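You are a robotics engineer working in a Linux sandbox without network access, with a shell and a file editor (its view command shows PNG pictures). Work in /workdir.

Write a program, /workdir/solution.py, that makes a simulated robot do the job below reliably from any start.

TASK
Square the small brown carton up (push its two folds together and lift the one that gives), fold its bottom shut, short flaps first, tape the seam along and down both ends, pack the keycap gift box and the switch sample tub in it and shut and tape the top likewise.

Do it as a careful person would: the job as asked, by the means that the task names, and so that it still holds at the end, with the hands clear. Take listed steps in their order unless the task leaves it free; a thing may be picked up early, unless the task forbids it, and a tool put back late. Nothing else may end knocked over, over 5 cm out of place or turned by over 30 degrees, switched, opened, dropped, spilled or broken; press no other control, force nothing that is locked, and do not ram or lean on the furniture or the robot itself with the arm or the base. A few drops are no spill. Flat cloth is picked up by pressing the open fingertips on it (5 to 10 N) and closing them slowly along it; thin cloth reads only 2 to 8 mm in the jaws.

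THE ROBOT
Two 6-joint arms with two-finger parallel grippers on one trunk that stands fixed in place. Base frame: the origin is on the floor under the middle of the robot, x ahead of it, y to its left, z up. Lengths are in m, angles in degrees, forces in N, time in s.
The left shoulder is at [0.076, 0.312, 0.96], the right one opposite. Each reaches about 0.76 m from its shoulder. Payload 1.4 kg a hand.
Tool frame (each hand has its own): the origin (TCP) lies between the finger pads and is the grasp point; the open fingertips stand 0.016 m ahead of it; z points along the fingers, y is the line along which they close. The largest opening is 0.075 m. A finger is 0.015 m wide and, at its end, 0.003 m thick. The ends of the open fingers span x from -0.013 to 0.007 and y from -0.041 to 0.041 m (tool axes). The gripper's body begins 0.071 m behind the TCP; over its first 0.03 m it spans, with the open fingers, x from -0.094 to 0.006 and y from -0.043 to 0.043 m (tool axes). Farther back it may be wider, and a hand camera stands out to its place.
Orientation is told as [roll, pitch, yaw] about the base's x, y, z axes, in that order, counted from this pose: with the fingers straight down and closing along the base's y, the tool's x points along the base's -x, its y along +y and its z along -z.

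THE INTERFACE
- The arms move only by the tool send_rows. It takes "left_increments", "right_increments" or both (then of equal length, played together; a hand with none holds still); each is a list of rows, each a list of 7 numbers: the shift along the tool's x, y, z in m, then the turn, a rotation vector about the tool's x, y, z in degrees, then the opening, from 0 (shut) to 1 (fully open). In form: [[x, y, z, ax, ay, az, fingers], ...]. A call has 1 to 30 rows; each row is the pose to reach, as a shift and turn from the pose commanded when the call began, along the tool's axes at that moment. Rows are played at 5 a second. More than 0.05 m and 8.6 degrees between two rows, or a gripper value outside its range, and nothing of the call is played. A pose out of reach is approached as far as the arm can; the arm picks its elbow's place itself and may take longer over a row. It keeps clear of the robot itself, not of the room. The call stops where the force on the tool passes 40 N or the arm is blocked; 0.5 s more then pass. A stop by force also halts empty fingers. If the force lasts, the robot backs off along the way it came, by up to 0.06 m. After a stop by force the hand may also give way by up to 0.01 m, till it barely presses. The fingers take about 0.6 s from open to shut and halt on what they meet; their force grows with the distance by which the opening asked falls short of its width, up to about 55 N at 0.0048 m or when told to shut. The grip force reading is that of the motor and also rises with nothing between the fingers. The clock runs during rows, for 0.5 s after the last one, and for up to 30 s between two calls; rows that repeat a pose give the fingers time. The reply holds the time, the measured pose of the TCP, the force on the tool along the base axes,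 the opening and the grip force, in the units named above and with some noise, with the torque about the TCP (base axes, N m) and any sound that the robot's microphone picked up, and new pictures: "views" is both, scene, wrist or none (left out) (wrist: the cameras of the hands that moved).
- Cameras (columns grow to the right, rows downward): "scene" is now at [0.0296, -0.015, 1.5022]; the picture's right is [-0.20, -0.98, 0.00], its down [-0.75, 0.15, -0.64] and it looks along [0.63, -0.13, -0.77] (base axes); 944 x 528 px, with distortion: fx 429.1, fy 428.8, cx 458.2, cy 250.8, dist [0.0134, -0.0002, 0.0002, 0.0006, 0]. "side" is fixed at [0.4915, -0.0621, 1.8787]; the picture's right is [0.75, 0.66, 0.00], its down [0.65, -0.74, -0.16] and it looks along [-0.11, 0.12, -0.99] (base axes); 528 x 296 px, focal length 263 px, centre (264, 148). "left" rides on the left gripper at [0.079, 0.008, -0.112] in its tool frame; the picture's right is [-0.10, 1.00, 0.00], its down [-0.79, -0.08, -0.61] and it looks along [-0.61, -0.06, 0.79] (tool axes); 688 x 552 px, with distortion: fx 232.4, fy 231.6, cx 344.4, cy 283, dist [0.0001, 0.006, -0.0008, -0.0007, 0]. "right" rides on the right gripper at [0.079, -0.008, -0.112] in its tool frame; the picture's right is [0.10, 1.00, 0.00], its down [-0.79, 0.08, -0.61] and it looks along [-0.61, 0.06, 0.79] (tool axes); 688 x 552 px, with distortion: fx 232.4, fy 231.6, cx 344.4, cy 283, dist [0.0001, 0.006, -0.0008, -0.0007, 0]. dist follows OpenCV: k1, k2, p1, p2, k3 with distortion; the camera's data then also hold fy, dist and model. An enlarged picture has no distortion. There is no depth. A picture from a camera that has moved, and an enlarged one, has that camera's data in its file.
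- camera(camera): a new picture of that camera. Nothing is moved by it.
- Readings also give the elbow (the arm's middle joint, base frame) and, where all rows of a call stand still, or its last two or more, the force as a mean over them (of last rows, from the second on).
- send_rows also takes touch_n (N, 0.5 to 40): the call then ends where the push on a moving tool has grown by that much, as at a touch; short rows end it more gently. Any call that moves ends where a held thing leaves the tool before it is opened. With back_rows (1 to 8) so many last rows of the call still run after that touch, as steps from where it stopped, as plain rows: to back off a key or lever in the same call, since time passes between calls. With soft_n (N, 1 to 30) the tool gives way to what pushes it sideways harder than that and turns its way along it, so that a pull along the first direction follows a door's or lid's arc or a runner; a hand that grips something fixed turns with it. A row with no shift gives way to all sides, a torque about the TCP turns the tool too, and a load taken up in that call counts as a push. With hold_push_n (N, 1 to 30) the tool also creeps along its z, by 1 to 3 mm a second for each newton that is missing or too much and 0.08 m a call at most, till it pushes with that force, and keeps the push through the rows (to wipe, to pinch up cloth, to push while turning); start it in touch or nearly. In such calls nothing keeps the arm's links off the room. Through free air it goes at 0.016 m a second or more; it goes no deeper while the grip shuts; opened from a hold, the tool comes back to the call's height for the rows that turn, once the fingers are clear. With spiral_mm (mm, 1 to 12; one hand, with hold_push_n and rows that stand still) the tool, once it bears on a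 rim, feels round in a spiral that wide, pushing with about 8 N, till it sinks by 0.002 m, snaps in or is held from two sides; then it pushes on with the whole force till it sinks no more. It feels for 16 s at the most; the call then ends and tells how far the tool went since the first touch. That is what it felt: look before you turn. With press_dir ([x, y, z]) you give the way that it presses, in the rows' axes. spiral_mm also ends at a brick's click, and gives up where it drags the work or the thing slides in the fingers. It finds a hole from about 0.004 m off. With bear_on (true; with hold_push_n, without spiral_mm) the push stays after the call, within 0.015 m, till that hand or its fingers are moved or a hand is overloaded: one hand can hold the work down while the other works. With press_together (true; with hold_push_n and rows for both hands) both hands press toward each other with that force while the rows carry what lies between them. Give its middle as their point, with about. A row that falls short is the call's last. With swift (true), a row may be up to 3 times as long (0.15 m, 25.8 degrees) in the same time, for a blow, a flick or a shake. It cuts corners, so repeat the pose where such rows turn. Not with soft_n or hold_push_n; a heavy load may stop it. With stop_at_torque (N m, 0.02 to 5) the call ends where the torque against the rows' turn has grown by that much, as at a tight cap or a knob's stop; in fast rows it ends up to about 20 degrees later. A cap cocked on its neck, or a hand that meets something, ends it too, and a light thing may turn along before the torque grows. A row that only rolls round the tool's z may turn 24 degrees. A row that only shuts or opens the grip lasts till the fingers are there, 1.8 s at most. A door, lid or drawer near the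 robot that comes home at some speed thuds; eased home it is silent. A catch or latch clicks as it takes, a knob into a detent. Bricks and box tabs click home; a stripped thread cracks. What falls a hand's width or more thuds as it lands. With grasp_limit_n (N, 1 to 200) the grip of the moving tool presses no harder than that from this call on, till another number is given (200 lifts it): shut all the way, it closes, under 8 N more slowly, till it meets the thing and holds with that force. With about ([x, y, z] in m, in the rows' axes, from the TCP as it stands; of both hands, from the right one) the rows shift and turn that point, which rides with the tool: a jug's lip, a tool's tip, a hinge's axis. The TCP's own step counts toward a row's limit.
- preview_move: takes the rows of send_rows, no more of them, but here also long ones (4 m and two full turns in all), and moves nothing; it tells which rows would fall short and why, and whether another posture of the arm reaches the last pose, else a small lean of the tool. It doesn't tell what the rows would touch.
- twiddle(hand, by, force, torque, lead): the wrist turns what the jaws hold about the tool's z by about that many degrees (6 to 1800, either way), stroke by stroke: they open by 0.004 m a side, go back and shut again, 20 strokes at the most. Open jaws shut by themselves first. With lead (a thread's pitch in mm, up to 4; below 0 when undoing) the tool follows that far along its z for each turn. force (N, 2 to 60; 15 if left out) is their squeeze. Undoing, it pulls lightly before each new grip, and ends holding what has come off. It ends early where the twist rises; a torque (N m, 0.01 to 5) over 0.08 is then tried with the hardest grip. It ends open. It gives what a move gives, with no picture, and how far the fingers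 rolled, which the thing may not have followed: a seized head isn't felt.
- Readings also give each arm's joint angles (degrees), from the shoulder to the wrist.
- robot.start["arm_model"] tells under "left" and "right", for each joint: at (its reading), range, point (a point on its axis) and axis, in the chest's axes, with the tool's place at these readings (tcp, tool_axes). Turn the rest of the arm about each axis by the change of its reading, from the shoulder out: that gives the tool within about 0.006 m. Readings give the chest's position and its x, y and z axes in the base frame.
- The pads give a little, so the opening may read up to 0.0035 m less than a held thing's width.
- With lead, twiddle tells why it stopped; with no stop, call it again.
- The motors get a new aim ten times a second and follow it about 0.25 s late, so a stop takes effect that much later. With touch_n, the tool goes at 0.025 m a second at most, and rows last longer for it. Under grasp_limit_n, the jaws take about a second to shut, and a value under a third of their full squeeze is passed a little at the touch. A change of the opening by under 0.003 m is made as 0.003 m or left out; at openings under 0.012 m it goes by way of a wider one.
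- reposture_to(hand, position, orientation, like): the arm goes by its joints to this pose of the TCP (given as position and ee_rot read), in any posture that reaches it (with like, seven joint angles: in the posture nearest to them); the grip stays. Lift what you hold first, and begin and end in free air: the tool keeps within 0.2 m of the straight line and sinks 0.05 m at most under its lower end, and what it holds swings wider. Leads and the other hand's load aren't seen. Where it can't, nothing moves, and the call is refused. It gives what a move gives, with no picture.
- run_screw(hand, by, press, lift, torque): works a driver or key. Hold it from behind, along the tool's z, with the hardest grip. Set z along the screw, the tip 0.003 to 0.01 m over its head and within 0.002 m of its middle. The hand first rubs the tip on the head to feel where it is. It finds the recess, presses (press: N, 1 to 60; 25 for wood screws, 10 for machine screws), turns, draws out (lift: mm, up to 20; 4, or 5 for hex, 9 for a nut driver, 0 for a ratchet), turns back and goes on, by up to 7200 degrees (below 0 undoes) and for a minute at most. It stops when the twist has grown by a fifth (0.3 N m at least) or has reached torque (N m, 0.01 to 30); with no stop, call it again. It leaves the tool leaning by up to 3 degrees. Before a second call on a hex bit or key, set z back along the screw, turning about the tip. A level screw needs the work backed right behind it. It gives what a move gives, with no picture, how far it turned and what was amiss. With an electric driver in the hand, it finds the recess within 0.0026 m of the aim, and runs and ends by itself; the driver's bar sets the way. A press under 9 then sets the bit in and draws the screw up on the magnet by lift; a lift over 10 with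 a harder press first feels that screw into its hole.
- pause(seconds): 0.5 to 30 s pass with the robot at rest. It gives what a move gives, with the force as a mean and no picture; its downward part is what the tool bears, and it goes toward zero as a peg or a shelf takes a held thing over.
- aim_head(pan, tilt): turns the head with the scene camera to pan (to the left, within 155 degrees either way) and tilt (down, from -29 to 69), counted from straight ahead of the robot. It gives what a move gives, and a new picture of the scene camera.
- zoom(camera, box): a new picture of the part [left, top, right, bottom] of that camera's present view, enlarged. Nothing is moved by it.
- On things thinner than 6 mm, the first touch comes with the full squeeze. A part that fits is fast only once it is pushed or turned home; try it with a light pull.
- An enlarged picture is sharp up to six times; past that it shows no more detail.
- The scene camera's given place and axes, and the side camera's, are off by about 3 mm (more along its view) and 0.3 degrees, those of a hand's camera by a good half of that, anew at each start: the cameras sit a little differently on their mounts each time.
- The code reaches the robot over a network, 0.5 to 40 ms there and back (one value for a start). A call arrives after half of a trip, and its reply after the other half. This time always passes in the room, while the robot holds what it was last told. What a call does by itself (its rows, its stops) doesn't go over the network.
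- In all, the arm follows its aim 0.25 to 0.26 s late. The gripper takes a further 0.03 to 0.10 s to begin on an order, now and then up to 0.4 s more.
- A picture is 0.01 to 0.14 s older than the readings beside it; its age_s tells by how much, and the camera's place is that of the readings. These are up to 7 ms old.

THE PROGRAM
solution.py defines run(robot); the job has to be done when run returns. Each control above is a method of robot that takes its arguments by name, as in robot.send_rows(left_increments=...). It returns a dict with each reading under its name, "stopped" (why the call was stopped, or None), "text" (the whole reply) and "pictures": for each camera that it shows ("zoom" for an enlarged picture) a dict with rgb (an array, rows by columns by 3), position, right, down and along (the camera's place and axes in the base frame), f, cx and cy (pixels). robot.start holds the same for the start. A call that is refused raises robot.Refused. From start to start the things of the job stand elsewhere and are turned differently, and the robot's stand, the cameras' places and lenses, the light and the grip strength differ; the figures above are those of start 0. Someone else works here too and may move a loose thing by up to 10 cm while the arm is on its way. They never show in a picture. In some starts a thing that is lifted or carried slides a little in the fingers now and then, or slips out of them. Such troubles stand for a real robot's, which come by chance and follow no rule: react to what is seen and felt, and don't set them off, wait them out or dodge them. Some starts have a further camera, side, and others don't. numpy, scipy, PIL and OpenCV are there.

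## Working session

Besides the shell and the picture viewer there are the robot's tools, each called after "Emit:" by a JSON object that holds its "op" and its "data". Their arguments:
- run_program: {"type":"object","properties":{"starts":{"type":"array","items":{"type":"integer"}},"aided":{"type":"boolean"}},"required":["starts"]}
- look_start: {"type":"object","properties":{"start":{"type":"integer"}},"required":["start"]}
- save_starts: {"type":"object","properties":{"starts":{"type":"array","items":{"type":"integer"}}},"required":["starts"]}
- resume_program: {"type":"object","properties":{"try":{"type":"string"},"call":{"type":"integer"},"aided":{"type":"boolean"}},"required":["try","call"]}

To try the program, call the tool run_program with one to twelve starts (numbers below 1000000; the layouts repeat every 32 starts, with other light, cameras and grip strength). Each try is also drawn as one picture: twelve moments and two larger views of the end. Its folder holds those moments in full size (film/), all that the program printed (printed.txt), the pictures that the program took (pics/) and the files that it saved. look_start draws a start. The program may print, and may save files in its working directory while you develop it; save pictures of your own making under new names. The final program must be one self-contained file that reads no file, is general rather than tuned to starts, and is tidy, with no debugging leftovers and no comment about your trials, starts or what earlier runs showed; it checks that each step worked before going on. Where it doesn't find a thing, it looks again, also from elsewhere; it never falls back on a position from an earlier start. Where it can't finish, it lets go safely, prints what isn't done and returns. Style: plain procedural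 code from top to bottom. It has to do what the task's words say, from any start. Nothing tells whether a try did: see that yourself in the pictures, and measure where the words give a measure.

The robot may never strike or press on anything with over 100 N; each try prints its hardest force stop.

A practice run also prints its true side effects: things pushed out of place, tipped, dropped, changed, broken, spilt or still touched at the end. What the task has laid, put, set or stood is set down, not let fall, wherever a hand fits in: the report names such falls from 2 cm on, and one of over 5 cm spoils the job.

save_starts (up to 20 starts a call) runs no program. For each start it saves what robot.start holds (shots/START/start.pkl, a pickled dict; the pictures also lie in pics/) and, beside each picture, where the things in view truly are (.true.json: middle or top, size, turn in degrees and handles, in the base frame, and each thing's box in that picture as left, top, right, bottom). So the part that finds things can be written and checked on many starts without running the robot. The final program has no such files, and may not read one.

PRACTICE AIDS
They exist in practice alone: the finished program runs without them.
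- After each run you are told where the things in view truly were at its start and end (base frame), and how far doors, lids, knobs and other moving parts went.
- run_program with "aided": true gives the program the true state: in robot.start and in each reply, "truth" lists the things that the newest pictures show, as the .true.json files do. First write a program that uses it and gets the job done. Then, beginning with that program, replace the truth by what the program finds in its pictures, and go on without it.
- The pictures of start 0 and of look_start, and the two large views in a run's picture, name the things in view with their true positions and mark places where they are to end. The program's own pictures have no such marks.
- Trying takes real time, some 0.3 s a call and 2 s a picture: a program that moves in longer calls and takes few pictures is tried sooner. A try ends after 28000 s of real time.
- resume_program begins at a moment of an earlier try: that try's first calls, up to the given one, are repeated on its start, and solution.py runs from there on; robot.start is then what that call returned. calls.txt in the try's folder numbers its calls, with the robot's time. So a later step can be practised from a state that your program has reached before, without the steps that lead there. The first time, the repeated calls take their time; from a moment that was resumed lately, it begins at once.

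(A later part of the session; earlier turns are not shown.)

```bash
cd /workdir; ls; ls dev; wc src/*
```

```text
__pycache__
dev
pics
runs
shots
solution.py
src
start0
tmp
b.py
cal.py
cal2.py
crack.py
crop.py
data.py
dry.py
dry1.py
e1.py
e10.py
e2.py
e3.py
e4.py
e5.py
e6.py
e7.py
e8.py
e9.py
e_.py
ed.py
endsm.py
gap.py
geo.py
go.sh
heard.py
jumps.py
kin.py
lay.py
lay2.py
lg.py
lib0.py
m1.py
mk.sh
mont.py
off.py
offs.py
refit.py
res.py
s1.py
s2.py
s3.py
shim.py
st1.py
st2.py
st2old.py
st2x.py
st3.py
st4.py
st5.py
st6.py
su.py
t1.py
t2.py
t3.py
t4.py
t5.py
t6.py
t7.py
t9.py
track.py
vis.py
x.py
x1.py
x2.py
xe1.py
xends.py
xlook.py
xr.py
xs.py
xt.py
  397  2206 15351 src/a_base.py
  387  2962 21659 src/b_vision.py
  534  3481 26687 src/c_steps.py
  285  1678 12612 src/d_tape.py
   93   444  3858 src/e_run.py
 1696 10771 80167 total
```

```bash
cd /workdir; cat src/d_tape.py src/e_run.py
```

```text
# ---------------------------------------------------------------- the tape gun

# The grip for taping, in the gun's axes: the hand's camera is toward the roller.
GUN_GRIP, GUN_HAND = vec(-0.045, -0.0175, 0), rpy(0, -20, 0) @ rz(180)
GUN_WEIGHT, GUN_BALANCE = 3.6, vec(0.035, -0.003, 0)


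def gun_pose(roller, G, force=0 * UP, weight=GUN_WEIGHT):
    """The right hand's pose that has the roller here, pushing with this force; G has the gun's axes."""
    return loaded('right', (roller + G @ (GUN_GRIP - ROLLER), G @ GUN_HAND, 0),
                  (weight * UP, roller + G @ (GUN_BALANCE - ROLLER)), (force, roller))


def on_gun(gun, point):
    return at(gun, TABLE + SIZE['gun'][2] / 2) + rz(gun.yaw) @ point


def steering_grip(gun):
    """A grip with the hand's camera away from the roller, leaning so far that it reaches the gun's own place."""
    def grip(gun, lean):
        return on_gun(gun, vec(-0.07, -0.0175, -0.003)), rpy(0, -lean, gun.yaw), 0.6

    home = S.gun_home or gun
    return grip(gun, next((lean for lean in range(28, 48, 4) if margin('right', grip(home, lean), shifted(grip(home, lean), 0.06 * UP)) > 8), 48))


def taping_grip(gun):
    return on_gun(gun, GUN_GRIP), rz(gun.yaw) @ GUN_HAND, 0.6


def grip_gun(grip_of):
    """Takes hold of the lying gun's handle, once the hand's camera has shown that it is still there."""
    gun = find('gun')
    travel('right', shifted(grip_of(gun), 0.06 * UP))
    seen = sighting('gun', 'right') or sighting('gun')
    if seen is None or apart(seen, gun) > 0.022 or abs(seen.yaw - gun.yaw) > 12:
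        stand_by('right')
        gun = find('gun')
        travel('right', shifted(grip_of(gun), 0.06 * UP))
    move({'right': [shifted(grip_of(gun), 0.04 * UP), grip_of(gun)]}, step=0.015)
    shut_on('right', 'the tape gun', 200, 0.014, 0.026)
    return gun


def leave_gun():
    release('right', 0.6)
    move({'right': [shifted(aim_of('right'), back=0.07)]})


def steer_gun(gun, goal):
    """Slides the gun, held by its handle, over the table."""
    rolls = [on_gun(thing, ROLL) for thing in (gun, goal)]
    way = []
    for k in np.linspace(0, 1, 12):
        yaw = gun.yaw + k * (goal.yaw - gun.yaw)
        x, y, _ = rolls[0] + k * (rolls[1] - rolls[0]) - rz(yaw) @ ROLL
        way.append(shifted(steering_grip(changed(gun, x=x, y=y, yaw=yaw)), 0.003 * UP * (k < 1), opening=0))
    move({'right': way})
    S.things['gun'] = goal
    leave_gun()
    stand_by('right')
    gun = find('gun')
    check(apart(gun, goal) < 0.025 and abs(gun.yaw - goal.yaw) < 12, 'the tape gun did not come along')


def ready_gun():
    """Turns the gun on the table so that the hand can take it the way it is used."""
    def spare(gun):
        return margin('right', taping_grip(gun), shifted(taping_grip(gun), 0.09 * UP))

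    def turned(yaw):
        x, y, _ = roll - rz(yaw) @ ROLL
        return changed(gun, x=x, y=y, yaw=yaw)

    if spare(find('gun')) > 7:
        return
    gun = grip_gun(steering_grip)
    S.gun_home = S.gun_home or gun
    roll = vec(min(0.5, S.edge + 0.19), max(-0.52, on_gun(gun, ROLL)[1]), 0)
    steer_gun(gun, max(map(turned, range(30, 100, 5)), key=lambda goal: min(16, spare(goal), margin('right', steering_grip(goal))) - 0.01 * goal.yaw))


def take_gun():
    gun = grip_gun(taping_grip)
    S.gun_home = S.gun_home or gun
    body = [(ROLLER + z * UP, 0.013) for z in (-0.018, 0.018)] + [(ROLL + 0.03 * heading(a), 0.027) for a in range(0, 360, 60)]
    body += [(vec(x, -0.0175, 0), 0.015) for x in (-0.14, -0.1)]
    take_along('right', 'gun', [np.r_[on_gun(gun, point), radius] for point, radius in body])
    move({'right': [gun_pose(on_gun(gun, ROLLER) + 0.08 * UP, rz(gun.yaw))]}, step=0.015)


def lay_gun_down():
    gun = S.things['gun']
    roller, G = on_gun(gun, ROLLER), rz(gun.yaw)
    travel('right', gun_pose(roller + 0.08 * UP, G), but=['gun'])
    move({'right': [gun_pose(roller + 0.012 * UP, G)]}, step=0.015)
    move({'right': [gun_pose(roller, G, weight=0)]}, step=0.004)
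    leave_gun()


def put_gun_back():
    steer_gun(grip_gun(steering_grip), S.gun_home)


def tape_seam(carton):
    """Rolls the tape up the right end, along the seam and down the left end, and cuts it there."""
    Q, top = rz(carton.yaw + 90), at(carton, hinge(carton, 'far')[0][2] + 0.002)
    end, bias = 0.1255, np.zeros(3)

    def pose(x, z, tilt, force=(0, 0)):
        G = Q @ ry(tilt) @ np.array([[0, -1, 0], [0, 0, 1], [-1, 0, 0]])
        return gun_pose(top + Q @ (vec(x, 0, z) + bias), G, Q @ vec(force[0], 0, force[1]))

    def roll_to(x, z, tilt, force=(0, 0), tries=1, near=0.005):
        """Brings the roller to x along the seam and z above the top, making up for what it trails; gives its true z."""
        free = vec(force[0] == 0, 1, force[1] == 0)
        for _ in range(tries):
            move({'right': [pose(x, z, tilt, force)]}, step=0.006, turn=3)
            p, R = tool('right')
            roller = Q.T @ (p + R @ GUN_HAND.T @ (ROLLER - GUN_GRIP) - top)
            miss = free * (vec(x, 0, z) - roller)
            bias[:] = np.clip(bias + 0.6 * miss, -0.03, 0.03) * (0.5 + 0.5 * free)
            if abs(miss).max() < near:
                break
        return roller[2]

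    def tape_came(where):
        check('rip' in S.heard, f'no tape was laid {where}')
        S.heard = ''

    travel('right', pose(-end - 0.012, 0.03, 8), but=['gun'])
    roll_to(-end - 0.012, 0.02, 5)
    roll_to(-end - 0.012, -0.055, 2, tries=2)
    S.heard = ''
    roll_to(-end, -0.055, 0, (5, 0))
    roll_to(-end, -0.02, 0, (5, 0))
    roll_to(-end, -0.012, 0, (1.2, 0))
    tape_came('on the first end')
    roll_to(-end, 0.014, 0, (0.6, 0), tries=4)
    roll_to(-0.1, 0.012, 0, (0, -0.7), tries=3, near=0.008)
    for x in (-0.085, -0.04, 0):
        roll_to(x, 0.012, 0, (0, -6))
    tape_came('on the seam')
    S.tape = 'begun'
    move({'left': [astride_seam(carton, 0.5, 0.012), shifted(astride_seam(carton, 0.3, 0.03), 0.03 * Q[:, 0])]}, step=0.01)
    travel('left', beside_seam(carton, 0.025), but=['gun'])
    move({'left': [beside_seam(carton, 0, 14)]}, step=0.008)
    for x, tilt in ((0.04, 15), (0.07, 35), (0.09, 48)):
        roll_to(x, 0.012, tilt, (0, -6))
    roll_to(0.106, 0.012, 50, (0, -6), tries=2, near=0.004)
    level = roll_to(0.108, 0.012, 50, (0, -2))
    tape_came("on the seam's second half")
    check(any(roll_to(end + beyond, 0, 50, (-0.5, -0.5)) < level - 0.005 for beyond in np.arange(0, 0.03, 0.005)), 'the roller does not get over the end')
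    roll_to(end, -0.008, 50, (-1.5, 0), tries=2, near=0.004)
    # The tape rips off the roll once for each 2 cm; tilting the gun back then brings its blade onto the tape.
    for z in (-0.008, -0.03, -0.048, -0.058, -0.068):
        roll_to(end, z, 49, (-5, 0))
        if z < -0.04 and S.heard.count('rip') > 2:
            break
    laid, S.heard = S.heard.count('rip') > 1, ''
    for tilt in (41, 35, 29, 22):
        roll_to(end, z - 0.01, tilt, (-5, 0))
        if tilt < 40 and 'snap' in S.heard:
            break
    roll_to(end + 0.015, z - 0.01, tilt)
    move({'right': [pose(end + 0.018, -0.04, 40), pose(end + 0.018, 0.05, 35)]}, step=0.015)
    move({'left': [beside_seam(carton, 0.05)]}, step=0.01)
    check(laid, 'no tape was laid on the second end')
    check('snap' in S.heard, 'the tape was not cut')
    S.tape = 'cut'


def seam_is_taped(carton):
    """Whether the whole seam is of a deeper colour than the flaps beside it."""
    top = at(carton, hinge(carton, 'far')[0][2] + 0.002)
    picture = scene_picture(top, 0.3)
    points = top + ground((-0.055, -0.005, 0.005, 0.055), np.linspace(-0.1, 0.1, 21)) * vec(1, 1, 0) @ rz(carton.yaw).T
    depth = colours(picture, 1.5)[lookup(picture['rgb'], project(picture, points))][..., 2]
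    return np.mean(depth[1:3] > np.median(depth[::3]) + 0.2) > 0.85


def shut_and_tape():
    if S.tape != 'cut':
        ready_gun()
        hold_shut(find('carton') if S.tape else fold_long_flaps())
        take_gun()
        tape_seam(S.things['carton'])
        lay_gun_down()
    stand_by(*HANDS)
    S.tape = 'begun'
    check(seam_is_taped(find('carton')), 'the tape does not lie along the seam')
    S.tape = None


# ---------------------------------------------------------------- turning the carton over

def on_end(hand, pivot, yaw, gap, roll=0, squeeze=0, weight=0):
    """Shut fingertips on an end wall, on the axis through the pivot, and rolled about that axis."""
    lean, swing, turn = (-45, 42, -30) if hand == 'left' else (42, 50, 70)
    inward = -SIDE[hand] * heading(yaw + 90)
    tip = pivot - (0.1135 + gap) * inward
    R = leaned(hand, tip, axes(rz(yaw) @ ry(roll - swing) @ rx(lean) @ -UP, rz(yaw) @ ry(roll) @ vec(-1, 0, -0.3)) @ rz(turn), 8)
    return fingertips(hand, tip - 0.007 * np.sign(R[:, 0] @ inward) * R[:, 0], R, squeeze * inward + weight * UP)


def tip_over():
    """Lifts the carton between two fingertips, so that it swings round, and lays it down with its open end toward the robot."""
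    make_room()
    carton = find('carton')
    goal = changed(carton, x=work_place()['x'], y=-0.04, yaw=10)
    if abs(carton.yaw - goal.yaw) > 12 or apart(carton, goal) > 0.05:
        slide_to(carton, goal)
        carton = find('carton')
    start = at(carton, TABLE + 0.116) - 0.038 * heading(carton.yaw)
    end = vec(max(0.455, S.edge + 0.095), -0.03, TABLE + 0.118)
    high = end + vec(-0.07, -0.012, 0.057)

    def slack(pivot, yaw, roll):
        """How far the fingertips stand outside the places asked for."""
        return np.mean([(tool(hand)[0] - on_end(hand, pivot, yaw, gap, roll)[0]) @ heading(yaw + 90) * SIDE[hand] for hand in HANDS])

    def carry(*stages):
        move({hand: [on_end(hand, pivot, yaw, gap, roll, 8, 0.45) for pivot, yaw, roll in stages] for hand in HANDS}, step=0.005, turn=2.5)

    for hand in HANDS:
        travel(hand, on_end(hand, start + 0.02 * UP, carton.yaw, 0.04))
    check_unmoved('carton')
    move({hand: [on_end(hand, start, carton.yaw, 0.012)] for hand in HANDS}, step=0.02)
    gap = 0
    for _ in range(5):
        move({hand: [on_end(hand, start, carton.yaw, gap, 0, 8)] for hand in HANDS}, step=0.005)
        gap += (outside := slack(start, carton.yaw, 0))
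        if outside > -0.002:
            break
    check(gap > -0.015, 'the fingertips do not meet the carton')
    carry(*((start + vec(k, k, k**0.8) * (high - start), carton.yaw + k * (goal.yaw - carton.yaw), 55 * k) for k in np.linspace(0, 1, 8)))
    call('pause', seconds=2)
    pivot = high
    if slack(high, goal.yaw, 55) > -0.006:
        pivot = end
        carry(*((end + vec(k, k, k**0.7) * (high - end), goal.yaw, 55) for k in np.linspace(1, 0, 6)))
    move({hand: [on_end(hand, pivot, goal.yaw, 0.012, 55), on_end(hand, pivot + 0.03 * UP, goal.yaw, 0.05, 55)] for hand in HANDS}, step=0.008)
    x, y, _ = end + 0.01 * heading(goal.yaw)
    S.things['carton'] = lying = changed(goal, x=x, y=y, lying=True, sealed=True, shear=90, **dict.fromkeys(FLAPS, 0))
    stand_by(*HANDS)
    check(recognise(goal, lying).lying, 'the carton has not swung round')


# ---------------------------------------------------------------- packing

def pack(name, across, lean):
    """Sets an item on the carton's floor, so far from its middle; the hand leans to pass between the flaps."""
    if name not in S.things:
        return
    drag_to(work_place())
    carton = find('carton', **dict.fromkeys(FLAPS, (-20, 20)))
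    upright = (0, -4, 4), (0,) if name == 'tub' else (0, -4, 4)
    if best_grip(name, find(name), *upright)[0] < -50:
        set_aside(name)
    pick_up(name, *upright)
    place = at(carton, TABLE + 2 * BOARD + SIZE[name][2] - 0.012 + 0.026 * abs(sin(lean))) + across * heading(carton.yaw)

    def plan(turn):
        R = turn_by(-lean * heading(carton.yaw + 90)) @ rpy(0, 0, carton.yaw + turn)
        return [(place - back * R[:, 2], leaned('left', place + (0.016 - back) * R[:, 2], R, 10), 0) for back in (0.19, 0.12, 0.06, 0.01, 0)]

    poses = max(plan(90), plan(-90), key=lambda poses: margin('left', *poses))
    travel('left', poses[0], but=[name])
    check_unmoved('carton')
    move({'left': poses[1:-1]}, step=0.012)
    move({'left': poses[-1:]}, step=0.004)
    check(holds('left'), f'the {name} has slipped out')
    check(tool('left')[0][2] < place[2] + 0.01, f'the {name} does not go down')
    release('left', 0.82)
    del S.things[name]
    move({'left': [shifted(pose, opening=0.82) for pose in poses[-3::-1]]}, step=0.015)
    stand_by('left')


def pack_gift_box():
    pack('gift box', 0.035, 12)


def pack_tub():
    pack('tub', -0.028, -3)
# ---------------------------------------------------------------- the job

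STEPS = (('looking round', survey),
         ('making room', make_room),
         ('squaring the carton up', square_up),
         ('standing the carton bottom up', stand_up),
         ("folding the bottom's short flaps", fold_short_flaps),
         ('turning the carton for taping', turn_for_taping),
         ('turning the tape gun', ready_gun),
         ('shutting and taping the bottom', shut_and_tape),
         ('tipping the carton over', tip_over),
         ('standing the carton upright', stand_up),
         ('packing the gift box', pack_gift_box),
         ('packing the tub', pack_tub),
         ("folding the top's short flaps", fold_short_flaps),
         ('turning the carton for taping', turn_for_taping),
         ('shutting and taping the top', shut_and_tape),
         ('putting the tape gun back', put_gun_back))


def over_carton(hand):
    return gap_to_block(np.array([[*tip_of(hand)[:2], TABLE + 0.05, 0]]), *block_of('carton')) < -0.025


def set_down(hand):
    """Puts the gun or an item back where it was taken, or lowers the carton."""
    p, R, _ = aim = aim_of(hand)
    if S.held[hand] == 'gun':
        move({hand: [raised(hand, aim, 0.08)]}, step=0.01)
        lay_gun_down()
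    elif S.held[hand] in ITEMS:
        if over_carton(hand):
            move({hand: [raised(hand, aim, max(0, TABLE + 0.22 - p[2]))]}, step=0.012)
        put_down(S.held[hand], S.taken_at)
    else:
        drop = min(p[2] + R[2] @ ball[:3] for ball in S.load[hand]) - TABLE
        move({hand: [shifted(aim, -max(drop, 0) * UP)]}, step=0.01)


def back_away(hand):
    """Opens the jaws if they grip, and draws the hand back along its fingers till it is clear."""
    if S.held[hand] or jaws(hand) > 0.075 * S.opening[hand] + 0.002:
        release(hand, 0.82)
    for step in range(8):
        if aside(hand) or step > 1 and clearance(hand, aim_of(hand)) > 0.015:
            break
        way = [raised(hand, shifted(aim_of(hand), back=back), up) for back, up in ((0.03, 0.005), (0.015, 0.025), (0, 0.03))]
        move({hand: [max(way, key=lambda pose: min(2, margin(hand, pose)))]}, step=0.015)


def let_go():
    """Sets down what the hands hold and takes them away."""
    call('pause', seconds=2)
    name, (x, y, _) = S.held['left'], tip_of('left')
    if name in ITEMS and not holds('left'):
        S.things[name] = changed(S.things[name], x=x, y=y)
        if over_carton('left'):
            del S.things[name]      # it has slipped into the carton
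    laden = [hand for hand in HANDS if holds(hand)]
    actions = list(itertools.product((back_away, stand_by), (hand for hand in HANDS if hand not in laden)))
    for action, hand in actions + list(itertools.product((set_down, back_away, stand_by), laden)):
        try:
            action(hand)
        except Trouble as trouble:
            print(f'While letting go: {trouble}.')


def attempt(words, step):
    for S.tries in range(4):
        try:
            step()
            return True
        except Trouble as trouble:
            print(f'While {words}: {trouble}.')
            let_go()
    return False


def begin(robot):
    S.robot, S.reply, S.heard, S.things, S.edge, S.gun_home, S.tape = robot, robot.start, '', {}, 0.2, None, None
    S.error = {hand: np.zeros(14) for hand in HANDS}
    S.sent = {hand: reading(hand) for hand in HANDS}
    S.opening = {hand: min(1, jaws(hand) / 0.075) for hand in HANDS}
    S.held, S.load, S.least = dict.fromkeys(HANDS), {hand: [] for hand in HANDS}, dict.fromkeys(HANDS, 0)


def run(robot):
    begin(robot)
    for done, (words, step) in enumerate(STEPS):
        if not attempt(words, step):
            print('Not done: ' + ', '.join(words for words, _ in STEPS[done:]) + '.')
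            return
    print('The carton is packed and taped shut.')
```

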